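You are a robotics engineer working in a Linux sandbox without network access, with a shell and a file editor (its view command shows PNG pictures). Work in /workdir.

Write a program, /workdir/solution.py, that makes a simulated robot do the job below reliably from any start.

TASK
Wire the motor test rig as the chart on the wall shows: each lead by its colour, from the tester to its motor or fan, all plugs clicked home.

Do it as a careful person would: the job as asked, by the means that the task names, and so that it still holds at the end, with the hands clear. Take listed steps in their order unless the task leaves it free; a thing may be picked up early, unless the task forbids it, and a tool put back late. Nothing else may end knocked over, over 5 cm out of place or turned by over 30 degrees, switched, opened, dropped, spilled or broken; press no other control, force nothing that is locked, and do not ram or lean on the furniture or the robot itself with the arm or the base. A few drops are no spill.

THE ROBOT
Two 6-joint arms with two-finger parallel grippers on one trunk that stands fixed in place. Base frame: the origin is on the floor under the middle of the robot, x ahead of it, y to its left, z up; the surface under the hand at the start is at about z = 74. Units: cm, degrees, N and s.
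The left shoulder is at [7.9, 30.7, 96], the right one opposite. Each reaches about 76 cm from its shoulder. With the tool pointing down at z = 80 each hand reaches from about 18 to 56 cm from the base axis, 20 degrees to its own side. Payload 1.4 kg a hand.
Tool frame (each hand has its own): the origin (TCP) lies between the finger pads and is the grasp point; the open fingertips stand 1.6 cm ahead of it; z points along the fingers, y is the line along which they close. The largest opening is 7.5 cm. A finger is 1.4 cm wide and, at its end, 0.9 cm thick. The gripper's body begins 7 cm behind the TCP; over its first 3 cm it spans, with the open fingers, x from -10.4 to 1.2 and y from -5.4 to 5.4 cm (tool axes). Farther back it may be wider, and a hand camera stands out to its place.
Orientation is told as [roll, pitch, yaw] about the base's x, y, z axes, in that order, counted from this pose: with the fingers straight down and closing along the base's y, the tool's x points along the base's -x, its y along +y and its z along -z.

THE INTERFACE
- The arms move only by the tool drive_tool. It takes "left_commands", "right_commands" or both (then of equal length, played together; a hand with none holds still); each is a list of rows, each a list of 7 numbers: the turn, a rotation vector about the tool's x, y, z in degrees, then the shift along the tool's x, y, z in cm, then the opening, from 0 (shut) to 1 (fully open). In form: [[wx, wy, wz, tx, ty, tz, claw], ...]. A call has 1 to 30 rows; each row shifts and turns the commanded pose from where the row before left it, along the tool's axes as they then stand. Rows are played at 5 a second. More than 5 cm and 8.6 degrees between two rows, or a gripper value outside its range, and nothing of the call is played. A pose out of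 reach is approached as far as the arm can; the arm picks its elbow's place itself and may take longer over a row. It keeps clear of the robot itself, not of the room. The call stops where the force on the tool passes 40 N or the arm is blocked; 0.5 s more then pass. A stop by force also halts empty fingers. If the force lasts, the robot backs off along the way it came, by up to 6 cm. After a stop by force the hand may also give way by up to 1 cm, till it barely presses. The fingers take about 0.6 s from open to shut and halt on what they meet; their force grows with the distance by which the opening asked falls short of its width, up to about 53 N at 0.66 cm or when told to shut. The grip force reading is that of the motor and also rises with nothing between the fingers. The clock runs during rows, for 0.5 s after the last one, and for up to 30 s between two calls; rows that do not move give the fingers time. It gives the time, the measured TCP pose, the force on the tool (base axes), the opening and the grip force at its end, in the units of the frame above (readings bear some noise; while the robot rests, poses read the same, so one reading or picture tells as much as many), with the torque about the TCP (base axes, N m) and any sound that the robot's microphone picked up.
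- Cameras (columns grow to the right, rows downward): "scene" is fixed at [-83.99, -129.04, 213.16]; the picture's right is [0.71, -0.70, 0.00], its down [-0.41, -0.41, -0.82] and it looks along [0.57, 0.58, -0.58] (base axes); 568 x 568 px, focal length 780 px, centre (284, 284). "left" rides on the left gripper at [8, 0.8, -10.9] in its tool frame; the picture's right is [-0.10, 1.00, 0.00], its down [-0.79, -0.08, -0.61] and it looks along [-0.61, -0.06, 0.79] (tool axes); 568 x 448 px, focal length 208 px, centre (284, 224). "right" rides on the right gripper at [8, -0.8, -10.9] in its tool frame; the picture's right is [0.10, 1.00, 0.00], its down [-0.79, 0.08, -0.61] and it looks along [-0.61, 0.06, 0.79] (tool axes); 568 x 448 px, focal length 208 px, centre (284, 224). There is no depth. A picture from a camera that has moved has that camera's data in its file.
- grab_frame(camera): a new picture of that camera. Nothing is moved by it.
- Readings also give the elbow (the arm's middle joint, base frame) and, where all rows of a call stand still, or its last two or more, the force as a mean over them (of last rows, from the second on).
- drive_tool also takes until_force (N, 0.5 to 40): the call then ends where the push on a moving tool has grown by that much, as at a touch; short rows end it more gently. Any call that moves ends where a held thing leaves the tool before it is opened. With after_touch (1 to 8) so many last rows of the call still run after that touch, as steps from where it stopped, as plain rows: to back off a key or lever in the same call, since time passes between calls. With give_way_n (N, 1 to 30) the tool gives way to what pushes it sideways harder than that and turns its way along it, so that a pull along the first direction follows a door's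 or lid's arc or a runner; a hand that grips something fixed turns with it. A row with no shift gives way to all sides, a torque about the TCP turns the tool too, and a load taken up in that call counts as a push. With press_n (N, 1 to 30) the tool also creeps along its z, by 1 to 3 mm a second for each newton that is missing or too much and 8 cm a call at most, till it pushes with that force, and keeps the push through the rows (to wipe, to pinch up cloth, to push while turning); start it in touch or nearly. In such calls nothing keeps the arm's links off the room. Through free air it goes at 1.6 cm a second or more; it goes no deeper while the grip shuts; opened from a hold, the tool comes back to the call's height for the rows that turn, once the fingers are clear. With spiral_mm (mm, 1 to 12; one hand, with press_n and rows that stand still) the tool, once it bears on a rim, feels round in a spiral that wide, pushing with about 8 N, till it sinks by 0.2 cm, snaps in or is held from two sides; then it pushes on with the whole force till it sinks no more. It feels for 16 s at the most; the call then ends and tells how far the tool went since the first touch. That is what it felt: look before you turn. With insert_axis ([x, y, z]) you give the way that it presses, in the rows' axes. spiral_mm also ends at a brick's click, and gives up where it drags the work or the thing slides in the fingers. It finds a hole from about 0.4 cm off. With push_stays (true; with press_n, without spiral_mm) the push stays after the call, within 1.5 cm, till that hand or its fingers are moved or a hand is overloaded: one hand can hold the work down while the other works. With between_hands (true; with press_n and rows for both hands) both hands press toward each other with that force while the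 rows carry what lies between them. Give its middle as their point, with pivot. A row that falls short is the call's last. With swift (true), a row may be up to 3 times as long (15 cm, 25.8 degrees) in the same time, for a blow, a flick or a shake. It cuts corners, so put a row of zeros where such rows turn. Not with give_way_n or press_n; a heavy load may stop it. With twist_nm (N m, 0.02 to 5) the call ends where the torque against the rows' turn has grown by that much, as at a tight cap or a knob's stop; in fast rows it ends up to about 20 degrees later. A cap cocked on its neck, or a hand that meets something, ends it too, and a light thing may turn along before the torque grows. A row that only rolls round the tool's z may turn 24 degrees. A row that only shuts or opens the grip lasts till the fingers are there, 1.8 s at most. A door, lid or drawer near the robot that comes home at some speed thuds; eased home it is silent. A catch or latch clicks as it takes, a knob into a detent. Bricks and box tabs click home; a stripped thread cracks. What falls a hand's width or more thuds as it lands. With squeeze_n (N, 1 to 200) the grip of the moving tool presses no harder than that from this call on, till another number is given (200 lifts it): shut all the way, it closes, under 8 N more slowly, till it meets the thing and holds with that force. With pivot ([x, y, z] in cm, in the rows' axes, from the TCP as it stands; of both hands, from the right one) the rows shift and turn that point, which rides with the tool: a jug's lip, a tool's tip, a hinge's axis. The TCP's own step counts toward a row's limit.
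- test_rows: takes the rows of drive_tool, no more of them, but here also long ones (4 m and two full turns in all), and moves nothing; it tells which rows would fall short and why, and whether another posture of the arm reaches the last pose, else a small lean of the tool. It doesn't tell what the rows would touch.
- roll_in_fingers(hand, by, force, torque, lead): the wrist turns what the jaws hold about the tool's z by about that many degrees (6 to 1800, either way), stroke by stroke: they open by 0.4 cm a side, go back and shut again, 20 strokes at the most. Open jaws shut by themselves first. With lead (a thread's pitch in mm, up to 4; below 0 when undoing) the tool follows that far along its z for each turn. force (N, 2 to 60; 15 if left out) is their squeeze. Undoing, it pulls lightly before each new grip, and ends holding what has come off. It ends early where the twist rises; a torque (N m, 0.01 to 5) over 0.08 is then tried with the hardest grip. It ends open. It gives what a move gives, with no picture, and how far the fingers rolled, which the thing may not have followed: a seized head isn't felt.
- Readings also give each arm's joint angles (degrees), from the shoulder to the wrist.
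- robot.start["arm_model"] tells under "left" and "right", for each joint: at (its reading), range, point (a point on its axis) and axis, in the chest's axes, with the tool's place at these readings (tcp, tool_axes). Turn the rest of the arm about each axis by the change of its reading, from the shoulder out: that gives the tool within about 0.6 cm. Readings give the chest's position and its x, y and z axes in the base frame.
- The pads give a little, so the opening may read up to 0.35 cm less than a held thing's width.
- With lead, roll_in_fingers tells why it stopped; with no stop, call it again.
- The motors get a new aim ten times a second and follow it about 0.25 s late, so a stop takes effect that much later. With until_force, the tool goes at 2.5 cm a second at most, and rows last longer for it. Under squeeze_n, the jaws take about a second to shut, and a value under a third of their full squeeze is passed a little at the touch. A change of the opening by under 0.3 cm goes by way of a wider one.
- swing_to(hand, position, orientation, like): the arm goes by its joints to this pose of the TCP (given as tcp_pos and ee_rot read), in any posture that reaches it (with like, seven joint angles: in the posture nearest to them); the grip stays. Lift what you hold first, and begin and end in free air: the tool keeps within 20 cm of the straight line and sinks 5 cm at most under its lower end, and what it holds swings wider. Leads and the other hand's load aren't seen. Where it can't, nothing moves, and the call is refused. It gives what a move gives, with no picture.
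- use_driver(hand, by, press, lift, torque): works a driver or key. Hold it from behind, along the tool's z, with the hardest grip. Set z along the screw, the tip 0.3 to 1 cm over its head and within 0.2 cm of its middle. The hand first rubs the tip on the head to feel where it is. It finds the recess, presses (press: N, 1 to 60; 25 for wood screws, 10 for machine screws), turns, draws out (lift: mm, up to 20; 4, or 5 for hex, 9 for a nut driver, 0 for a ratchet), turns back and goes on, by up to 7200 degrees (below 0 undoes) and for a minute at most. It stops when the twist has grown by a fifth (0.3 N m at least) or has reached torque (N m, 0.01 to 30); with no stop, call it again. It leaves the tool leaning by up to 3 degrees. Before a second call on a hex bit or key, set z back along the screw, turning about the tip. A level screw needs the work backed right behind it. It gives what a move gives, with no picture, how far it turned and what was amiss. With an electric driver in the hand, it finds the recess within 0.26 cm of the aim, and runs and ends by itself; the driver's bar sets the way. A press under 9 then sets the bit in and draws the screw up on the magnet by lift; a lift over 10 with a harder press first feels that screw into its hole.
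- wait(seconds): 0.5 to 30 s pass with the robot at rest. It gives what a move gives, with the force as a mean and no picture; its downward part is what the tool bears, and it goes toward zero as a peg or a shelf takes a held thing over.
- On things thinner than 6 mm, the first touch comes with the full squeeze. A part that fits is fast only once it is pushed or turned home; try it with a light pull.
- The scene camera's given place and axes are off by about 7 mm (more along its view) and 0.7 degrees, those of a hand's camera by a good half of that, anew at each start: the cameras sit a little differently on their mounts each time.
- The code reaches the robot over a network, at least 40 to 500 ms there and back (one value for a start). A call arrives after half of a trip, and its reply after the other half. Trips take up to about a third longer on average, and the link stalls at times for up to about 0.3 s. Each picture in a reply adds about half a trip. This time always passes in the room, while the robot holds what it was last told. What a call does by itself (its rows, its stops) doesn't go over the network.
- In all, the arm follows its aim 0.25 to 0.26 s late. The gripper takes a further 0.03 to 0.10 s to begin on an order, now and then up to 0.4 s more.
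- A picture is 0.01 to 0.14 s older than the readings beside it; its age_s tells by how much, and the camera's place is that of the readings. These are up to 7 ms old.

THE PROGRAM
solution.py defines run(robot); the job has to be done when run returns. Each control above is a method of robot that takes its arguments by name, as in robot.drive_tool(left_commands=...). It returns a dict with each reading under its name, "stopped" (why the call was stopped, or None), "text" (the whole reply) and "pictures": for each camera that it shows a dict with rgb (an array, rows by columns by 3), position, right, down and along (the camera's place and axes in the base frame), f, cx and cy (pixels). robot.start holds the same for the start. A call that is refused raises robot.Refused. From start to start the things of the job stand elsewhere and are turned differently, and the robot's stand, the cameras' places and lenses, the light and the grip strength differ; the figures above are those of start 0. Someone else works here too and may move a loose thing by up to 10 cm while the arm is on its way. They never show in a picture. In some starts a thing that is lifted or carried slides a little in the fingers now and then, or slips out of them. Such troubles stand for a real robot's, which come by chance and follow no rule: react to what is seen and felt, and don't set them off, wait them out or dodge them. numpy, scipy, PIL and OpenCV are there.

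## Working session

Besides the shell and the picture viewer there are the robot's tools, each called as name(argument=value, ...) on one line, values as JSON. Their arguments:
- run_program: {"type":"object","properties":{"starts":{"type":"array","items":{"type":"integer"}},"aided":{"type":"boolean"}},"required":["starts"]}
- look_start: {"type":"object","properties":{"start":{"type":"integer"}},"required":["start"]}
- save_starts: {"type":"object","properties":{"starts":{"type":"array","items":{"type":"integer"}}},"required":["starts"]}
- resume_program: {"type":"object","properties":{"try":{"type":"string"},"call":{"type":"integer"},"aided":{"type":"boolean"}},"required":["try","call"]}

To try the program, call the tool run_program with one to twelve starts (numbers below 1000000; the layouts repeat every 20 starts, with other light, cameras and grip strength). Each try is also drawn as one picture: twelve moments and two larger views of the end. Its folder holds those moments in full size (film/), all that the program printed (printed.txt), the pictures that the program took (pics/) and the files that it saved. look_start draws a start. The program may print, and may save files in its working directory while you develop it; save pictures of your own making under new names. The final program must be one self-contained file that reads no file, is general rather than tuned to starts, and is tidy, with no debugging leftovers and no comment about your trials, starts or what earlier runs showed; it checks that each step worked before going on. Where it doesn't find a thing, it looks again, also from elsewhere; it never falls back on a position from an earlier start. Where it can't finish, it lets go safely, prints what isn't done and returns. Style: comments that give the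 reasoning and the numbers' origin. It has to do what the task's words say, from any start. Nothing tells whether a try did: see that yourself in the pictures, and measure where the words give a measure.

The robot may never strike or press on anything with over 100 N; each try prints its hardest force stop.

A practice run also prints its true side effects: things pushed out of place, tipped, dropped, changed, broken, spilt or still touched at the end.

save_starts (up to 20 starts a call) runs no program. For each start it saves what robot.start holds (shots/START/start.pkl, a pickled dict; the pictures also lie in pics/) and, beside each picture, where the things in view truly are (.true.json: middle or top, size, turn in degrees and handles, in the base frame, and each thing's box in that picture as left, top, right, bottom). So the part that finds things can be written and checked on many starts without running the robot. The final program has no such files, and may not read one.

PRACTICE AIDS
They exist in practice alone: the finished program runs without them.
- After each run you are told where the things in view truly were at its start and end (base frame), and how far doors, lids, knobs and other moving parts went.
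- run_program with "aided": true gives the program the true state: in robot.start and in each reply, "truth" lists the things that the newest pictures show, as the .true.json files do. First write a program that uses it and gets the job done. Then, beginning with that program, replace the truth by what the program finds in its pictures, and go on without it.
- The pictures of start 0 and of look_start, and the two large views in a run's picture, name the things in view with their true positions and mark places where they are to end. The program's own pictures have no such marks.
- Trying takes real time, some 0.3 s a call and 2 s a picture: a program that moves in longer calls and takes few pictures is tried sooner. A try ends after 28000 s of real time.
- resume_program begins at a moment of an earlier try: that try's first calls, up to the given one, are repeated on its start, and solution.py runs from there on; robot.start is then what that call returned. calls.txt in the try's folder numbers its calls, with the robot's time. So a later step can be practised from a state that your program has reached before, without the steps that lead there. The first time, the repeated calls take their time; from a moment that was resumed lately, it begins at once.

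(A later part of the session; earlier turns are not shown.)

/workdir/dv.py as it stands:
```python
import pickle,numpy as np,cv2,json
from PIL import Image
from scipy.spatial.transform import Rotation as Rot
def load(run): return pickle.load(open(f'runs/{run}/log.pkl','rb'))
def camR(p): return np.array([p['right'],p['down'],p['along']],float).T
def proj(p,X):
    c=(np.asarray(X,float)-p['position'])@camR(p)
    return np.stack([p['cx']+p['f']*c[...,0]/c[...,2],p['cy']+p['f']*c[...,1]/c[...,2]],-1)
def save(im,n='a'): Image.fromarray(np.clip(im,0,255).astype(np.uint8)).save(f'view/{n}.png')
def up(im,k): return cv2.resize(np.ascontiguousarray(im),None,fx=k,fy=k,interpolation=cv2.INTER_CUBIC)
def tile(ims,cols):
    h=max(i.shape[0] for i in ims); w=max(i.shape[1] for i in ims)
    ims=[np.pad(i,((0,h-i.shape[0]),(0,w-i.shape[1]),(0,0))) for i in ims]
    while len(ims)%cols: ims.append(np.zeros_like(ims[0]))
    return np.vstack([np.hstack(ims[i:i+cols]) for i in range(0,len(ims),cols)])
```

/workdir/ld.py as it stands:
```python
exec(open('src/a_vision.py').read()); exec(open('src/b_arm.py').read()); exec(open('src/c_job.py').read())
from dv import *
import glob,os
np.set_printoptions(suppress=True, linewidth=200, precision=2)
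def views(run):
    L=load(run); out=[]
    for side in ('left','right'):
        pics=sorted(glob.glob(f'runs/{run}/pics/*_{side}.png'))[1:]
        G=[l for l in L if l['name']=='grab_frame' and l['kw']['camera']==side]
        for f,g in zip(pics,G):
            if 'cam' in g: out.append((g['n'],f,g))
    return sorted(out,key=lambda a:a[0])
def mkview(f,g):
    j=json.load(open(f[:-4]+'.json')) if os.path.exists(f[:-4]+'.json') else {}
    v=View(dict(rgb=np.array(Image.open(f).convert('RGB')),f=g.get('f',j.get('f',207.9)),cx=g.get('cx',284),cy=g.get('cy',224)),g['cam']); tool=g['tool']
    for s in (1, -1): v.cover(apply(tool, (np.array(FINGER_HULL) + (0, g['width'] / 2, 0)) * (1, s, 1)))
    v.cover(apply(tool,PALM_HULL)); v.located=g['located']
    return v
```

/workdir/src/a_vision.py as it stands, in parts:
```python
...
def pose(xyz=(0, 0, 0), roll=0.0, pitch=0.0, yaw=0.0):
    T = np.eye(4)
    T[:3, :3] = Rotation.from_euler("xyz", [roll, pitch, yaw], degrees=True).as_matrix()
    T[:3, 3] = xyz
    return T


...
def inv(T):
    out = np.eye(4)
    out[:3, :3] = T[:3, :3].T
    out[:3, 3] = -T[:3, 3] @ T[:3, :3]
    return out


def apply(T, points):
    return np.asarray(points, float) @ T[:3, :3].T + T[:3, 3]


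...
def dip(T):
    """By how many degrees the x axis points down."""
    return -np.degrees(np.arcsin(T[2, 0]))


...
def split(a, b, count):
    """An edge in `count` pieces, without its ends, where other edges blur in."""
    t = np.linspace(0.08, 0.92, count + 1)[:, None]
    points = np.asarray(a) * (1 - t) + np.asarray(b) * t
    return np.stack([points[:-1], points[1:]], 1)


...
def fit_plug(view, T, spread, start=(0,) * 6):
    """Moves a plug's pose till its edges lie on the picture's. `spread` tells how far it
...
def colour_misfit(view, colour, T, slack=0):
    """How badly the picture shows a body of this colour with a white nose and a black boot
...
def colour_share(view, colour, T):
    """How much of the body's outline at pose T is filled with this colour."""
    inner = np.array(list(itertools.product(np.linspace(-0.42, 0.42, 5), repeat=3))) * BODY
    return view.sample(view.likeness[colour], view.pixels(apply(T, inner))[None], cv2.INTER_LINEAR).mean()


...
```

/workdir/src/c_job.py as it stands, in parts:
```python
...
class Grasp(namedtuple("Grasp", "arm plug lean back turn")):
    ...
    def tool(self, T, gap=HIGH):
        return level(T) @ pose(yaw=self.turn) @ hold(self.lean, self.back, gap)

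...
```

View /workdir/runs/011_start1/film.png

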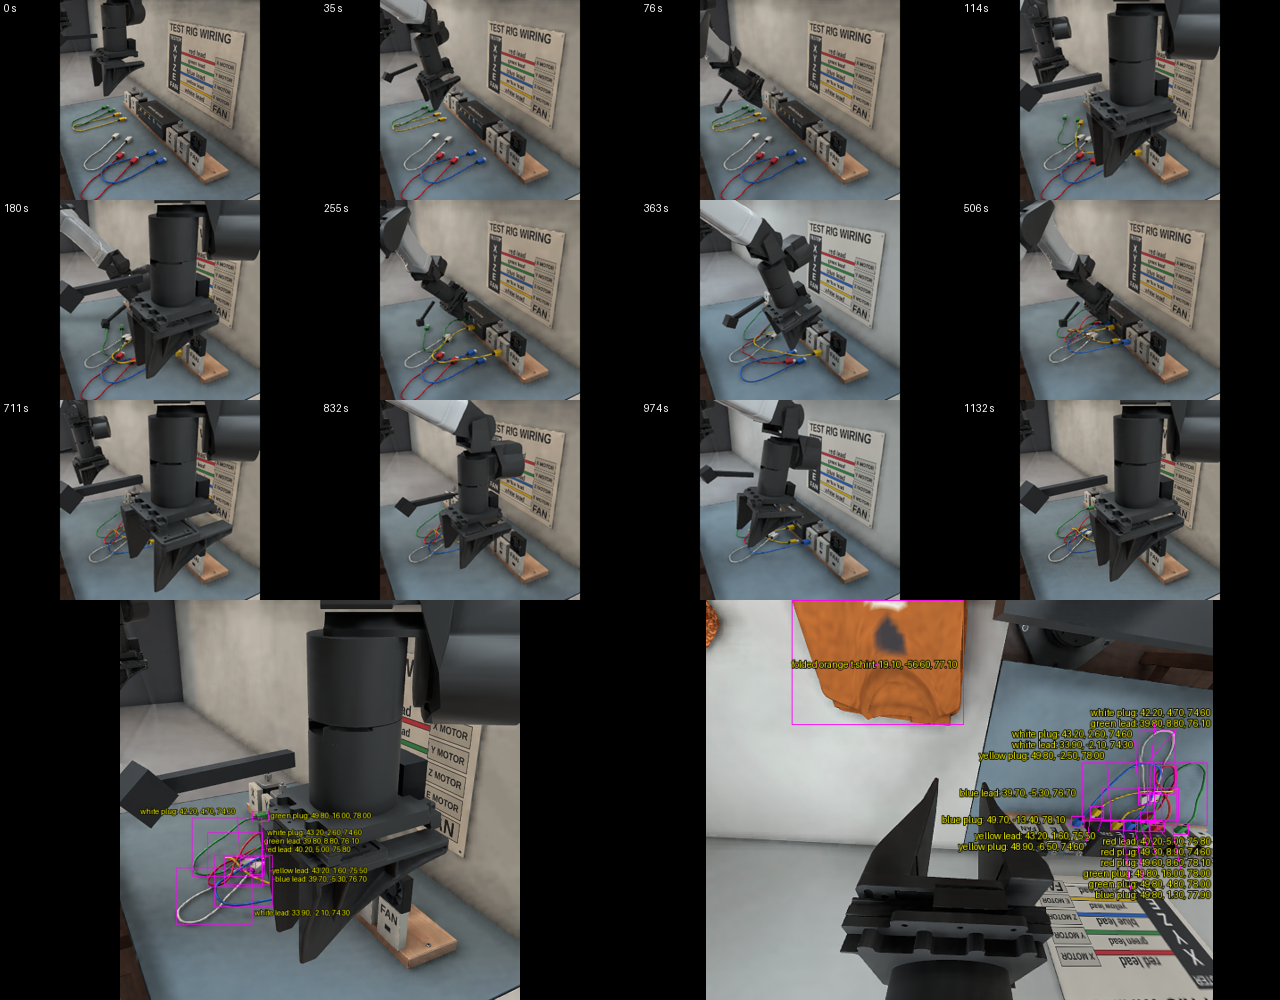

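```bash
cd /workdir && grep -v "^   #[0-9]*  stops so far" runs/011_start1/printed.txt | sed 's/| stops so far[^|]*//' | cut -c1-200 | sed -n 121,235p | grep -v " look "
```

```text
  #230 seat -> True tip [0.43 0.07 0.35]
  #234 survey -> 1 views red [-1.63  7.71 -3.36] [-0.3 -2.1 -7.1] s0.35 TRUE [49.4, 8.9, 74.6] yaw -7 tilt 90
red lead: no plug is within reach
  #236 survey -> 1 views red [-1.55  7.69 -3.41] [-1.2 -0.4 -5.7] s0.39 TRUE [49.4, 8.9, 74.6] yaw -7 tilt 90
red lead: no plug is within reach
  #239 survey -> 1 views blue [ -6.25 -16.99  -3.57] [  2.7  -1.1 -49.9] s0.57 TRUE [44.7, -15.7, 74.6] yaw -49 tilt 90 | blue [ -4.53 -12.51  -3.2 ] [  2.1  -2.8 -56.5] s0.54 TRUE [46.7, -11.2, 74.6]
#240 t452 plug_in <right blue [ -6.25 -16.99  -3.57] [  2.7  -1.1 -49.9] s0.57 lean 50.0 back 1.8 turn 0> ('load', 'Z')
   #242 follow blue [ -6.2  -17.18  -3.56] [ -0.8  -0.5 -50.1] s0.68 share 0.89 rel [-1.49  1.31  6.61] TRUE [44.7, -15.7, 74.6] yaw -49 tilt 90
   #244 follow blue [ -6.25 -17.15  -3.42] [  1.1  -1.2 -49.9] s0.66 share 0.94 rel [-1.67  0.02  2.44] TRUE [44.7, -15.7, 74.6] yaw -49 tilt 90
   #246 follow blue [ -6.23 -17.14  -3.43] [  0.8  -1.4 -50.6] s0.68 share 0.81 rel [-1.81 -0.03  1.1 ] TRUE [44.7, -15.7, 74.6] yaw -49 tilt 90
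  #247 pick -> held [ 0.01  0.   -0.07] [0. 0. 0.] width 1.44
  #249 check_hold -> held [-0.02  0.05  0.04] [-0.2 -0.5  0.2] plug [ -3.77 -14.07  -0.72] [ 1.3 -3.1  0.6] TRUE [47.1, -12.9, 77.3] yaw 1 tilt 92
  #251 check_hold -> held [-0.01  0.04  0.03] [ 0.2 -0.2  0.1] plug [ -2.96 -14.77  -0.16] [0.2 0.5 0. ] TRUE [47.9, -13.5, 77.8] yaw 1 tilt 89
   #253  the right tool went since the first touch: [0.51, -0.04, 0.07] | heard: snap | stopped in row 8 (right hand): it sank and bears again, or is held from two sides; the commanded pose is now the
  #253 seat -> True tip [ 0.89 -0.04 -0.14]
  #257 survey -> 1 views blue [ -3.95 -12.59  -3.34] [  1.   -0.4 -57.2] s0.37 TRUE [47.1, -11.4, 74.6] yaw -59 tilt 90
#258 t480 plug_in <right blue [ -3.95 -12.59  -3.34] [  1.   -0.4 -57.2] s0.37 lean 50.0 back 1.8 turn 0> ('tester', 'Z')
   #260 follow blue [ -3.74 -12.78  -3.54] [  0.5  -0.6 -60.6] s0.74 share 0.94 rel [-1.52  0.31  7.8 ] TRUE [47.1, -11.4, 74.6] yaw -59 tilt 90
   #262 follow blue [ -3.88 -12.64  -3.4 ] [  0.5  -1.6 -60.5] s0.64 share 0.90 rel [-1.6   0.09  2.63] TRUE [47.1, -11.4, 74.6] yaw -59 tilt 90
   #264 follow blue [ -3.91 -12.54  -3.39] [  0.9  -1.4 -59.7] s0.69 share 0.94 rel [-1.66  0.03  1.44] TRUE [47.2, -11.4, 74.6] yaw -60 tilt 90
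  #265 pick -> held [-0.14  0.   -0.41] [ 0.  -0.2  0. ] width 1.47
  #267 check_hold -> held [-0.14  0.04 -0.38] [ 0.1 -0.6  0.4] plug [-3.88 -0.64 -0.14] [-1.3 -2.2  0.4] TRUE [47.1, 0.5, 77.9] yaw -0 tilt 91
  #269 check_hold -> held [-0.14  0.04 -0.38] [-0.3 -0.4  0.1] plug [-2.92  0.1  -0.12] [-1.  -0.1  0. ] TRUE [48.0, 1.3, 77.9] yaw 1 tilt 89
   #271  the right tool went since the first touch: [0.65, 0.0, 0.04] | heard: snap | stopped in row 8 (right hand): it sank and bears again, or is held from two sides; the commanded pose is now the m
  #271 seat -> True tip [ 0.9  -0.1  -0.11]
  #278 survey -> 2 views red [-1.85  7.67 -3.29] [-1.8 -2.7 -5.2] s0.45 TRUE [49.3, 8.9, 74.6] yaw -4 tilt 90
red lead: no plug is within reach
  #280 survey -> 1 views red [-1.68  7.62 -3.41] [-2.  -2.5 -6.7] s0.43 TRUE [49.3, 8.9, 74.6] yaw -4 tilt 90
red lead: no plug is within reach
  #282 survey -> 1 views red [-1.75  7.63 -3.36] [-2.  -2.8 -6.6] s0.41 TRUE [49.3, 8.9, 74.6] yaw -4 tilt 90
red lead: no plug is within reach
  #302 survey -> 9 views white [-7.59  0.49 -3.41] [-0.8 -0.3 14. ] s0.43 TRUE [44.4, -0.1, 74.6] yaw 33 tilt 90 | white [-6.55 -1.83 -3.69] [ -0.7  -8.5 123.7] s0.34 TRUE [44.4, -0.1, 74.6] yaw 33 ti
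#303 t566 plug_in <left white [-7.59  0.49 -3.41] [-0.8 -0.3 14. ] s0.43 lean 50.0 back 1.8 turn 0> ('tester', 'FAN')
   #305 follow white [-5.24 -1.22 -3.07] [   4.1    2.8 -132.9] s0.32 share 0.84 rel [ 1.33 -4.09  6.69] TRUE [44.4, -0.1, 74.6] yaw 33 tilt 90
white lead: the plug isn't where it was
  #333 survey -> 12 views white [-6.75 -1.43 -3.26] [ 0.7 -2.  32.2] s0.42 TRUE [44.4, -0.1, 74.6] yaw 33 tilt 90 | white [-4.44  0.56 -3.51] [ 88.1  -0.4 155.9] s0.18 TRUE [44.4, -0.1, 74.6] yaw 33 t
#334 t631 plug_in <right white [-6.75 -1.43 -3.26] [ 0.7 -2.  32.2] s0.42 lean 50.0 back 1.8 turn 0> ('load', 'FAN')
   #336 follow white [-7.13 -1.68 -3.08] [ 0.5  0.1 33.2] s0.54 share 0.76 rel [-1.23 -0.47  6.77] TRUE [44.4, -0.1, 74.6] yaw 33 tilt 90
   #338 follow white [-7.26 -1.75 -3.22] [ 1.7 -0.4 33.6] s0.60 share 0.45 rel [-1.48 -0.14  3.04] TRUE [44.4, -0.1, 74.6] yaw 33 tilt 90
   #340 follow white [-7.25 -1.76 -3.3 ] [ 0.2 -0.5 33.7] s0.57 share 0.34 rel [-1.69 -0.04  1.52] TRUE [44.4, -0.1, 74.6] yaw 33 tilt 90
   #342 follow white [-7.11 -1.65 -3.32] [-0.4 -1.1 32.3] s0.52 share 0.33 rel [-1.87 -0.13  1.41] TRUE [44.4, -0.1, 74.6] yaw 33 tilt 91
white lead: the fingers didn't close on the plug alone
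  #372 survey -> 12 views white [-6.77 -1.21 -3.32] [ 2.2 -1.6 26.2] s0.40 TRUE [44.4, 0.1, 74.6] yaw 28 tilt 90 | white [-8.89 13.69 -3.03] [-1.4  0.2 13.7] s0.08 TRUE [43.6, 1.8, 74.6] yaw 16 tilt 9
#373 t702 plug_in <left white [-8.89 13.69 -3.03] [-1.4  0.2 13.7] s0.08 lean 50.0 back 1.8 turn 0> ('tester', 'FAN')
   #375 follow None None TRUE [43.6, 1.8, 74.6] yaw 16 tilt 90
white lead: the plug isn't where it was
  #377 survey -> 1 views red [-1.53  7.63 -3.54] [-2.2 -0.4 -8. ] s0.40 TRUE [49.3, 8.9, 74.6] yaw -5 tilt 88
red lead: no plug is within reach
  #379 survey -> 1 views red [-1.55  7.62 -3.52] [-2.6 -0.6 -6.3] s0.42 TRUE [49.3, 8.9, 74.6] yaw -5 tilt 88
red lead: no plug is within reach
  #381 survey -> 1 views red [-1.52  7.62 -3.54] [-2.7 -0.6 -5.4] s0.46 TRUE [49.3, 8.9, 74.6] yaw -5 tilt 88
red lead: no plug is within reach
  #408 survey -> 12 views white [-6.47 -1.13 -3.52] [-1.8 -3.3 25.6] s0.38 TRUE [44.4, 0.1, 74.6] yaw 28 tilt 90 | white [-8.91 13.62 -3.28] [ 0.4 -0.3 13.5] s0.06 TRUE [43.6, 1.8, 74.6] yaw 16 tilt 9
#409 t768 plug_in <right white [-8.91 13.62 -3.28] [ 0.4 -0.3 13.5] s0.06 lean 50.0 back 1.8 turn 0> ('tester', 'FAN')
   #411 follow None None TRUE [43.6, 1.8, 74.6] yaw 16 tilt 90
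white lead: the plug isn't where it was
  #440 survey -> 12 views white [-7.47  0.41 -3.37] [-0.6 -2.3 17.6] s0.45 TRUE [44.4, 0.1, 74.6] yaw 28 tilt 90 | white [-8.88 13.79 -3.51] [ 0.5  0.2 14.7] s0.08 TRUE [43.6, 1.8, 74.6] yaw 16 tilt 9
#441 t836 plug_in <right white [-8.88 13.79 -3.51] [ 0.5  0.2 14.7] s0.08 lean 50.0 back 1.8 turn 0> ('tester', 'FAN')
   #443 follow None None TRUE [43.6, 1.8, 74.6] yaw 16 tilt 90
white lead: the plug isn't where it was
  #472 survey -> 12 views white [-7.45  0.52 -3.35] [-0.1 -2.2 18.3] s0.36 TRUE [44.4, 0.1, 74.6] yaw 28 tilt 90 | white [-8.64 13.79 -3.16] [-0.8  1.5 13.7] s0.14 TRUE [43.6, 1.8, 74.6] yaw 16 tilt 9
#473 t902 plug_in <right white [-8.64 13.79 -3.16] [-0.8  1.5 13.7] s0.14 lean 50.0 back 1.8 turn 0> ('tester', 'FAN')
   #475 follow None None TRUE [43.6, 1.8, 74.6] yaw 16 tilt 90
white lead: the plug isn't where it was
  #478 survey -> 1 views red [-1.33  7.84 -3.74] [-1.1 -1.6 -1. ] s0.26 TRUE [49.3, 8.9, 74.6] yaw -5 tilt 88
red lead: no plug is within reach
  #480 survey -> 1 views red [-1.5   7.78 -3.59] [-0.  -2.1 -0.7] s0.24 TRUE [49.3, 8.9, 74.6] yaw -5 tilt 88
red lead: no plug is within reach
  #482 survey -> 1 views red [-1.46  7.79 -3.62] [-0.2 -1.4  0.5] s0.26 TRUE [49.3, 8.9, 74.6] yaw -5 tilt 88
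red lead: no plug is within reach
  #510 survey -> 12 views white [-6.56 -1.09 -3.44] [-1.6 -2.8 27.2] s0.49 TRUE [44.4, 0.1, 74.6] yaw 28 tilt 90 | white [-8.9  13.63 -3.18] [-0.2  0.3 13.4] s0.14 TRUE [43.6, 1.8, 74.6] yaw 16 tilt 9
#511 t974 plug_in <right white [-8.9  13.63 -3.18] [-0.2  0.3 13.4] s0.14 lean 50.0 back 1.8 turn 0> ('tester', 'FAN')
   #513 follow None None TRUE [43.6, 1.8, 74.6] yaw 16 tilt 90
white lead: the plug isn't where it was
  #542 survey -> 12 views white [-6.42 -1.16 -3.62] [-1.5 -2.4 26.8] s0.46 TRUE [44.4, 0.1, 74.6] yaw 28 tilt 90 | white [-34.29  39.53  -3.14] [  0.5  -2.  100.5] s0.05 TRUE [43.6, 1.8, 74.6] yaw 16 
#543 t1042 plug_in <right white [-6.42 -1.16 -3.62] [-1.5 -2.4 26.8] s0.46 lean 50.0 back 1.8 turn 0> ('load', 'FAN')
   #545 follow white [-6.73 -1.17 -3.35] [-2.2 -1.3 25.9] s0.65 share 0.83 rel [-1.44 -0.7   6.47] TRUE [44.4, 0.1, 74.6] yaw 28 tilt 90
   #547 follow white [-6.77 -1.19 -3.36] [-1.7 -1.9 25.8] s0.62 share 0.54 rel [-1.57 -0.32  3.02] TRUE [44.4, 0.1, 74.6] yaw 28 tilt 90
   #549 follow white [-6.71 -1.16 -3.35] [-0.7 -1.5 27.6] s0.48 share 0.41 rel [-1.21  0.12  1.95] TRUE [44.5, 0.1, 74.6] yaw 29 tilt 91
white lead: the fingers didn't close on the plug alone
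  #580 survey -> 12 views white [-8.78  3.57 -3.38] [-0.  -2.6 31.3] s0.64 TRUE [42.2, 4.7, 74.6] yaw 29 tilt 90
#581 t1118 plug_in <right white [-8.78  3.57 -3.38] [-0.  -2.6 31.3] s0.64 lean 50.0 back 1.8 turn 0> ('tester', 'FAN')
   #583 follow None None TRUE [42.2, 4.7, 74.6] yaw 29 tilt 90
white lead: the plug isn't where it was
Not plugged in: tester FAN, load X, load FAN
rig [52.42  0.5  77.91 -0.58] real 1451 cpu 334
```

```bash
cd /workdir && cat > sv.py <<'E'
# usage: sv.py run crop scale n1 n2 ... : show looks, upright
import sys
exec(open('ld.py').read())
run,crop,sc=sys.argv[1:4]; ns=list(map(int,sys.argv[4:])); sc=float(sc)
V={n:(f,g) for n,f,g in views(run)}
ims=[]
for n in ns:
    f,g=V[n]; im=np.array(Image.open(f).convert('RGB'))
    if crop!='-':
        x0,y0,x1,y1=map(int,crop.split(',')); im=im[y0:y1,x0:x1]
    im=up(im[::-1,::-1],sc); cv2.putText(im,str(n),(3,14),0,0.5,(255,255,0),1); ims.append(im)
save(tile(ims,max(1,1600//ims[0].shape[1])))
E
python3 sv.py 011_start1 184,90,384,270 2 15 17 19 27 70 72 85 88 90 173 175 178
```

```text
(no output)
```

View /workdir/view/a.png

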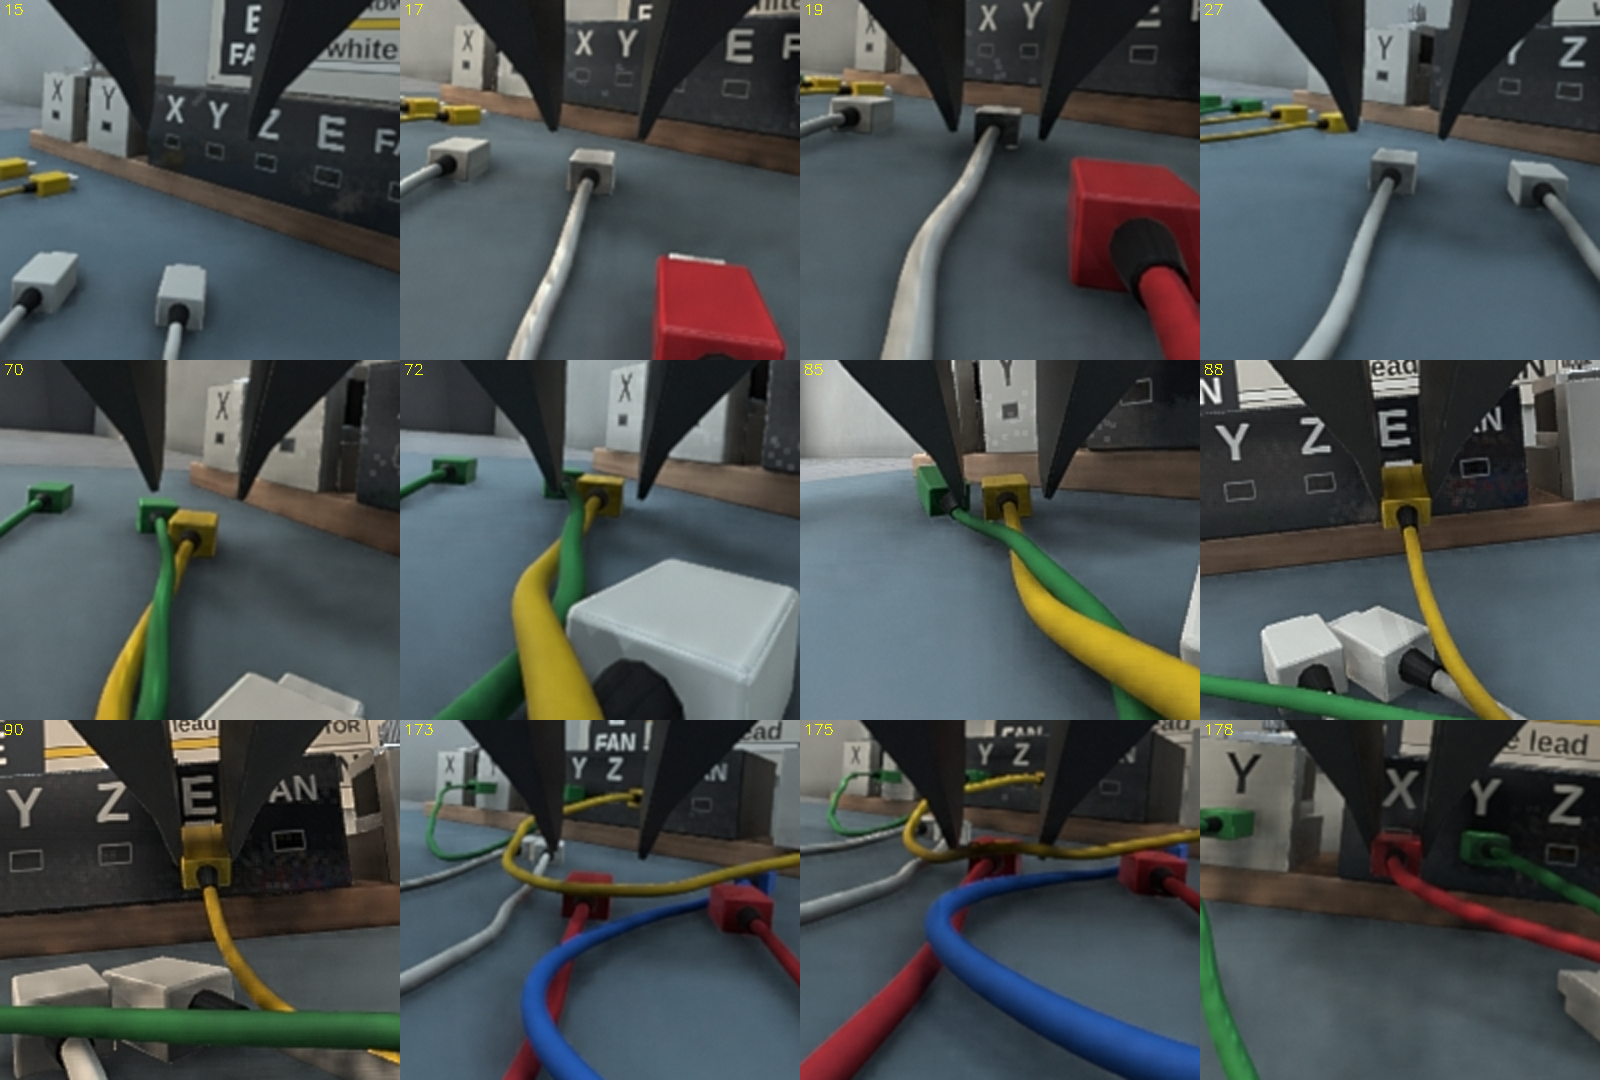

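```bash
cd /workdir && cat > top.py <<'E'
import pickle,numpy as np,cv2,json,glob
from dv import *
ims=[]
X,Y=np.meshgrid(np.arange(58,8,-0.25),np.arange(48,-48,-0.25),indexing='ij')
P=np.stack([X,Y,0*X+74.2],-1)
for s in range(20):
    st=pickle.load(open(f'shots/{s}/start.pkl','rb'))
    out=[];w=[]
    for side in ('left','right'):
        p=st['pictures'][side]
        uv=proj(p,P).astype(np.float32); d=(P-p['position'])@np.array(p['along'])
        im=cv2.remap(np.array(p['rgb']),uv[...,0],uv[...,1],cv2.INTER_LINEAR)
        ok=(d>1)&(uv[...,0]>0)&(uv[...,0]<567)&(uv[...,1]>0)&(uv[...,1]<447)
        out.append(im); w.append(ok*1000-abs(Y-p['position'][1]))
    im=np.where((w[0]>w[1])[...,None],out[0],out[1]).copy()
    cv2.putText(im,str(s),(3,14),0,0.5,(255,255,0),1)
    ims.append(im)
save(tile(ims,4))
E
python3 top.py; python3 sv.py 011_start1 134,40,434,290 1.3 213 215 217 220 >/dev/null; cp view/a.png view/b.png; python3 top.py
```

```text
(no output)
```

View /workdir/view/a.png

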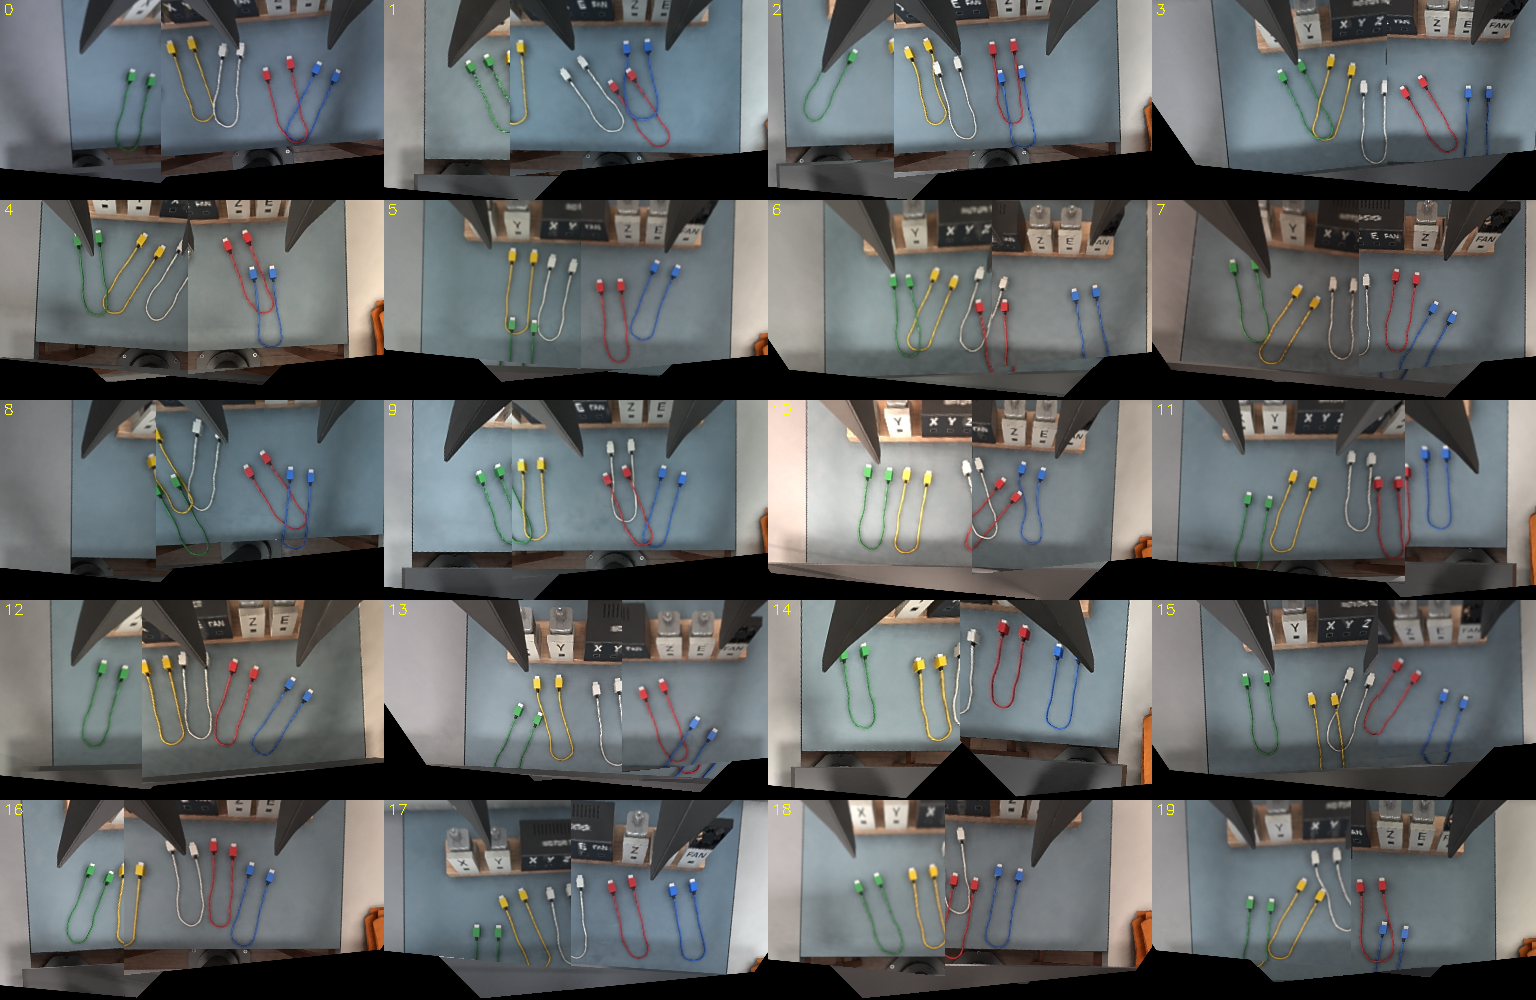

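View /workdir/view/b.png

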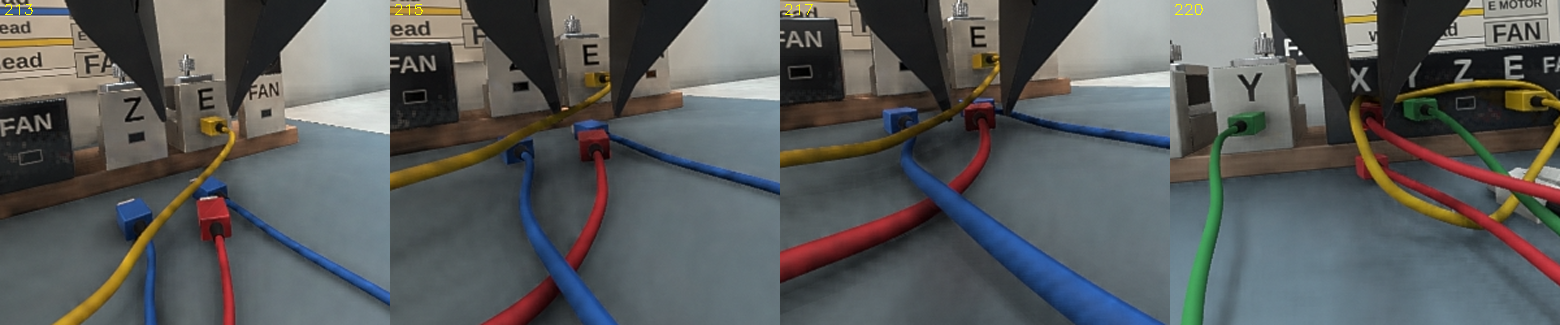

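```bash
cd /workdir && cat > c9.py <<'E'
exec(open('ld.py').read())
import time
L=load('011_start1')
for n,f,g in views('011_start1'):
    if g['held'] is None: continue
    v=mkview(f,g); tool=v.cam@inv(g['mount']); T0=tool@g['held']
    tr=[t for t in g['r']['truth'] if 'plug' in t['name']]
    rig=pose(g['x'][:3],yaw=g['x'][3])
    t=min(tr,key=lambda t:np.linalg.norm(apply(inv(rig),t['centre'])-T0[:3,3]-(-1.3,0.5,0)))
    colour=t['name'].split()[0]
    res=[]
    t0=time.time()
    for pitch in (0,-12,12,-25,25,-40,40):
      best=None
      for z in (0,-0.3,0.3):
        # about the pads' middle
        S=pose((-0.7,0,0.3))@pose((0,0,z),pitch=pitch)@pose((0.7,0,-0.3))
        T,fit=fit_plug(v,T0@S,[0.2,0.1,0.25,1,4,1])
        cm=colour_misfit(v,colour,T)[0]
        if best is None or fit>best[0]: best=(fit,cm,colour_share(v,colour,T),90-dip(T))
      res.append(best)
    print(n,colour,'true',t['tilt'],'nom %.0f'%(90-dip(T0)),' | '.join('%.2f %.2f %.2f %3.0f'%r for r in res),'%.1fs'%(time.time()-t0))
E
python3 c9.py
```

```text
55 yellow true 91 nom 89 0.55 1.15 0.57  92 | 0.50 1.40 0.37 107 | 0.51 1.01 0.64  78 | 0.45 1.42 0.32 110 | 0.45 1.06 0.55  62 | 0.44 1.55 0.16 135 | 0.38 1.19 0.52  43 1.1s
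57 yellow true 91 nom 89 0.56 0.92 0.64  93 | 0.54 1.46 0.31 105 | 0.49 0.96 0.73  81 | 0.49 1.28 0.37 113 | 0.39 1.01 0.59  66 | 0.51 1.46 0.21 131 | 0.40 1.00 0.54  58 1.0s
88 yellow true 116 nom 90 0.46 0.86 0.85  92 | 0.58 0.38 0.83 106 | 0.52 0.77 0.66  76 | 0.57 0.31 0.83 117 | 0.46 0.90 0.76  61 | 0.48 0.48 0.80 124 | 0.40 0.77 0.76  54 1.0s
90 yellow true 127 nom 101 0.58 0.56 0.75 111 | 0.58 0.51 0.78 116 | 0.68 0.91 0.60  89 | 0.52 0.53 0.72 128 | 0.55 0.98 0.58  78 | 0.49 0.62 0.64 140 | 0.43 0.98 0.64  61 1.0s
115 yellow true 92 nom 91 0.65 0.62 0.59  91 | 0.62 0.61 0.61  94 | 0.57 0.67 0.65  79 | 0.49 0.95 0.48 116 | 0.47 0.71 0.61  64 | 0.52 1.09 0.37 131 | 0.45 0.72 0.61  52 1.0s
117 yellow true 91 nom 90 0.66 0.71 0.58  90 | 0.59 0.64 0.52  92 | 0.47 0.70 0.60  78 | 0.50 0.92 0.38 112 | 0.47 0.83 0.57  59 | 0.50 0.94 0.52 129 | 0.41 0.75 0.57  56 1.0s
134 green true 90 nom 92 0.54 0.64 0.97  93 | 0.57 0.64 0.97  93 | 0.35 0.86 0.98  82 | 0.42 0.90 0.69 115 | 0.38 0.68 0.91  63 | 0.38 1.03 0.49 128 | 0.35 0.61 0.89  50 1.1s
136 green true 88 nom 90 0.55 0.66 0.97  91 | 0.52 0.65 0.97  92 | 0.36 0.83 0.98  81 | 0.41 0.93 0.69 112 | 0.40 0.88 0.81  61 | 0.39 1.05 0.46 128 | 0.35 0.64 0.88  54 1.1s
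157 green true 90 nom 91 0.55 1.08 0.72  94 | 0.53 1.13 0.78 103 | 0.55 0.98 0.87  80 | 0.51 1.35 0.44 114 | 0.52 0.90 0.77  73 | 0.53 1.37 0.42 123 | 0.40 1.10 0.70  47 1.1s
159 green true 90 nom 90 0.57 1.02 0.87  91 | 0.49 1.63 0.43 106 | 0.54 1.04 0.93  79 | 0.51 1.42 0.56 111 | 0.48 1.09 0.73  64 | 0.45 1.47 0.37 134 | 0.45 0.94 0.78  60 1.1s
178 red true 91 nom 91 0.55 0.63 0.72  93 | 0.51 0.72 0.64  99 | 0.41 1.10 0.72  80 | 0.38 0.58 0.73 114 | 0.35 0.58 0.77  69 | 0.40 0.93 0.41 134 | 0.32 1.09 0.36  48 1.1s
180 red true 90 nom 90 0.57 0.59 0.79  93 | 0.48 0.73 0.68 101 | 0.34 0.53 0.84  74 | 0.34 0.79 0.71 119 | 0.37 0.86 0.74  63 | 0.40 0.94 0.48 131 | 0.39 0.66 0.77  49 1.1s
220 red true 90 nom 92 0.44 1.07 0.50  92 | 0.45 1.26 0.32 103 | 0.46 1.02 0.49  80 | 0.37 0.97 0.45 115 | 0.41 0.94 0.49  68 | 0.42 1.19 0.26 133 | 0.39 0.93 0.44  52 1.1s
222 red true 89 nom 91 0.42 1.09 0.47  91 | 0.41 1.15 0.33 105 | 0.41 0.98 0.43  75 | 0.39 1.08 0.37 116 | 0.40 1.06 0.42  60 | 0.39 1.17 0.25 130 | 0.39 0.95 0.46  54 1.1s
226 red true 90 nom 92 0.47 1.05 0.62  93 | 0.50 0.96 0.47 102 | 0.49 0.88 0.64  80 | 0.48 1.04 0.37 117 | 0.47 0.94 0.60  63 | 0.42 1.25 0.16 136 | 0.43 0.80 0.62  51 1.1s
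228 red true 78 nom 93 0.47 0.95 0.54  86 | 0.47 1.22 0.31 110 | 0.54 0.98 0.56  79 | 0.42 1.31 0.24 119 | 0.44 1.11 0.51  70 | 0.41 1.02 0.31 135 | 0.39 0.87 0.49  54 1.1s
249 blue true 92 nom 93 0.61 0.78 0.83  92 | 0.51 1.10 0.63 105 | 0.51 0.72 0.85  80 | 0.45 1.05 0.71 112 | 0.43 0.86 0.80  68 | 0.47 1.41 0.27 133 | 0.31 0.93 0.75  55 1.0s
251 blue true 89 nom 89 0.59 0.97 0.74  90 | 0.57 1.08 0.69  94 | 0.56 0.83 0.87  80 | 0.57 1.41 0.32 118 | 0.53 0.93 0.73  65 | 0.48 1.37 0.26 125 | 0.42 0.99 0.59  55 1.1s
267 blue true 91 nom 92 0.48 0.69 0.86  94 | 0.46 0.68 0.85 105 | 0.47 1.10 0.73  80 | 0.49 1.02 0.44 122 | 0.36 0.83 0.73  66 | 0.49 1.14 0.35 131 | 0.37 0.91 0.61  54 1.1s
269 blue true 89 nom 90 0.45 0.56 0.88  91 | 0.47 0.64 0.83  96 | 0.49 1.10 0.69  78 | 0.43 0.84 0.64 120 | 0.42 0.76 0.80  61 | 0.43 0.84 0.53 127 | 0.32 0.87 0.66  53 1.1s
```

```bash
cd /workdir && python3 - <<'E'
exec(open('ld.py').read())
L=load('011_start1')
for l in L:
    if 84<=l['n']<=92 or l['n'] in (53,54,56,58,59,60,218,219,221):
        r=l['r']; s='left' if (84<=l['n']<=92 or l['n']>200) else 'right'
        if s+'_wrist_force' in r: print(l['n'],l['name'],r['t'],r[s+'_wrist_force'],r[s+'_width'],r[s+'_grasp_force'],r.get('heard'))
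print(sum(l['name']=='grab_frame' for l in L),sum(l['name']=='test_rows' for l in L))
print([l['r']['truth'][:3] for l in L if l['n']==90])
E
head -5 runs/011_start1/calls.txt; ls runs/011_start1
```

```text
53 drive_tool 81.5 [-1.0, -1.1, 0.7] 1.46 59.3 None
54 drive_tool 99.2 [-2.0, 0.8, 1.0] 1.46 58.8 None
56 drive_tool 100.6 [-2.0, -0.7, 0.2] 1.46 58.8 None
58 drive_tool 101.9 [-0.7, -1.5, -2.2] 1.46 59.0 None
59 drive_tool 105.8 [-3.5, 1.2, 4.5] 1.46 58.7 snap
60 drive_tool 106.8 [1.0, 0.1, -0.2] 2.36 0.2 None
84 drive_tool 145.7 [1.1, -3.6, 1.6] 2.65 0.1 None
86 drive_tool 147.3 [0.5, -0.4, 0.5] 1.45 59.0 None
87 drive_tool 156.5 [0.4, -0.4, 0.4] 1.45 58.9 None
89 drive_tool 160.7 [-0.1, 0.5, 1.2] 1.45 59.0 None
91 drive_tool 162.1 [-1.2, 0.3, -2.1] 1.45 59.1 None
92 drive_tool 180.4 [-10.4, 3.5, 1.0] 1.45 58.7 None
218 drive_tool 390.5 [-0.2, 0.8, 1.4] 1.44 58.9 None
219 drive_tool 404.0 [-0.5, -0.1, 0.6] 1.44 59.0 pop
221 drive_tool 405.2 [-2.0, 0.9, 1.0] 1.44 59.2 None
221 22
[[{'name': 'red lead', 'centre': [28.4, -16.9, 74.3], 'corners': [[21.5, -19.8, 74.2], [23.3, -22.6, 74.2], [37.2, -14.1, 74.6], [34.4, -9.8, 74.6]], 'top_z': 74.6}, {'name': 'red plug', 'centre': [35.8, -8.8, 74.6], 'size': [1.6, 1.2, 3.9], 'yaw': -57.0, 'tilt': 90, 'foot_top_z': [74.0, 75.2]}, {'name': 'red plug', 'centre': [38.7, -13.2, 74.6], 'size': [1.6, 1.2, 3.9], 'yaw': -57.0, 'tilt': 90, 'foot_top_z': [74.0, 75.2]}]]
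1 1.0 s drive_tool
2 2.0 s drive_tool
3 3.1 s wait
4 3.1 s grab_frame
5 5.6 s drive_tool
calls.txt
film
film.png
log.pkl
pics
printed.txt
solution.py
```

```bash
cd /workdir && python3 sv.py 011_start1 254,180,314,245 3.3 55 57 88 90 115 117 134 136 157 159 178 180 220 222 226 228 249 251 267 269 17 19 27 340
```

```text
(no output)
```

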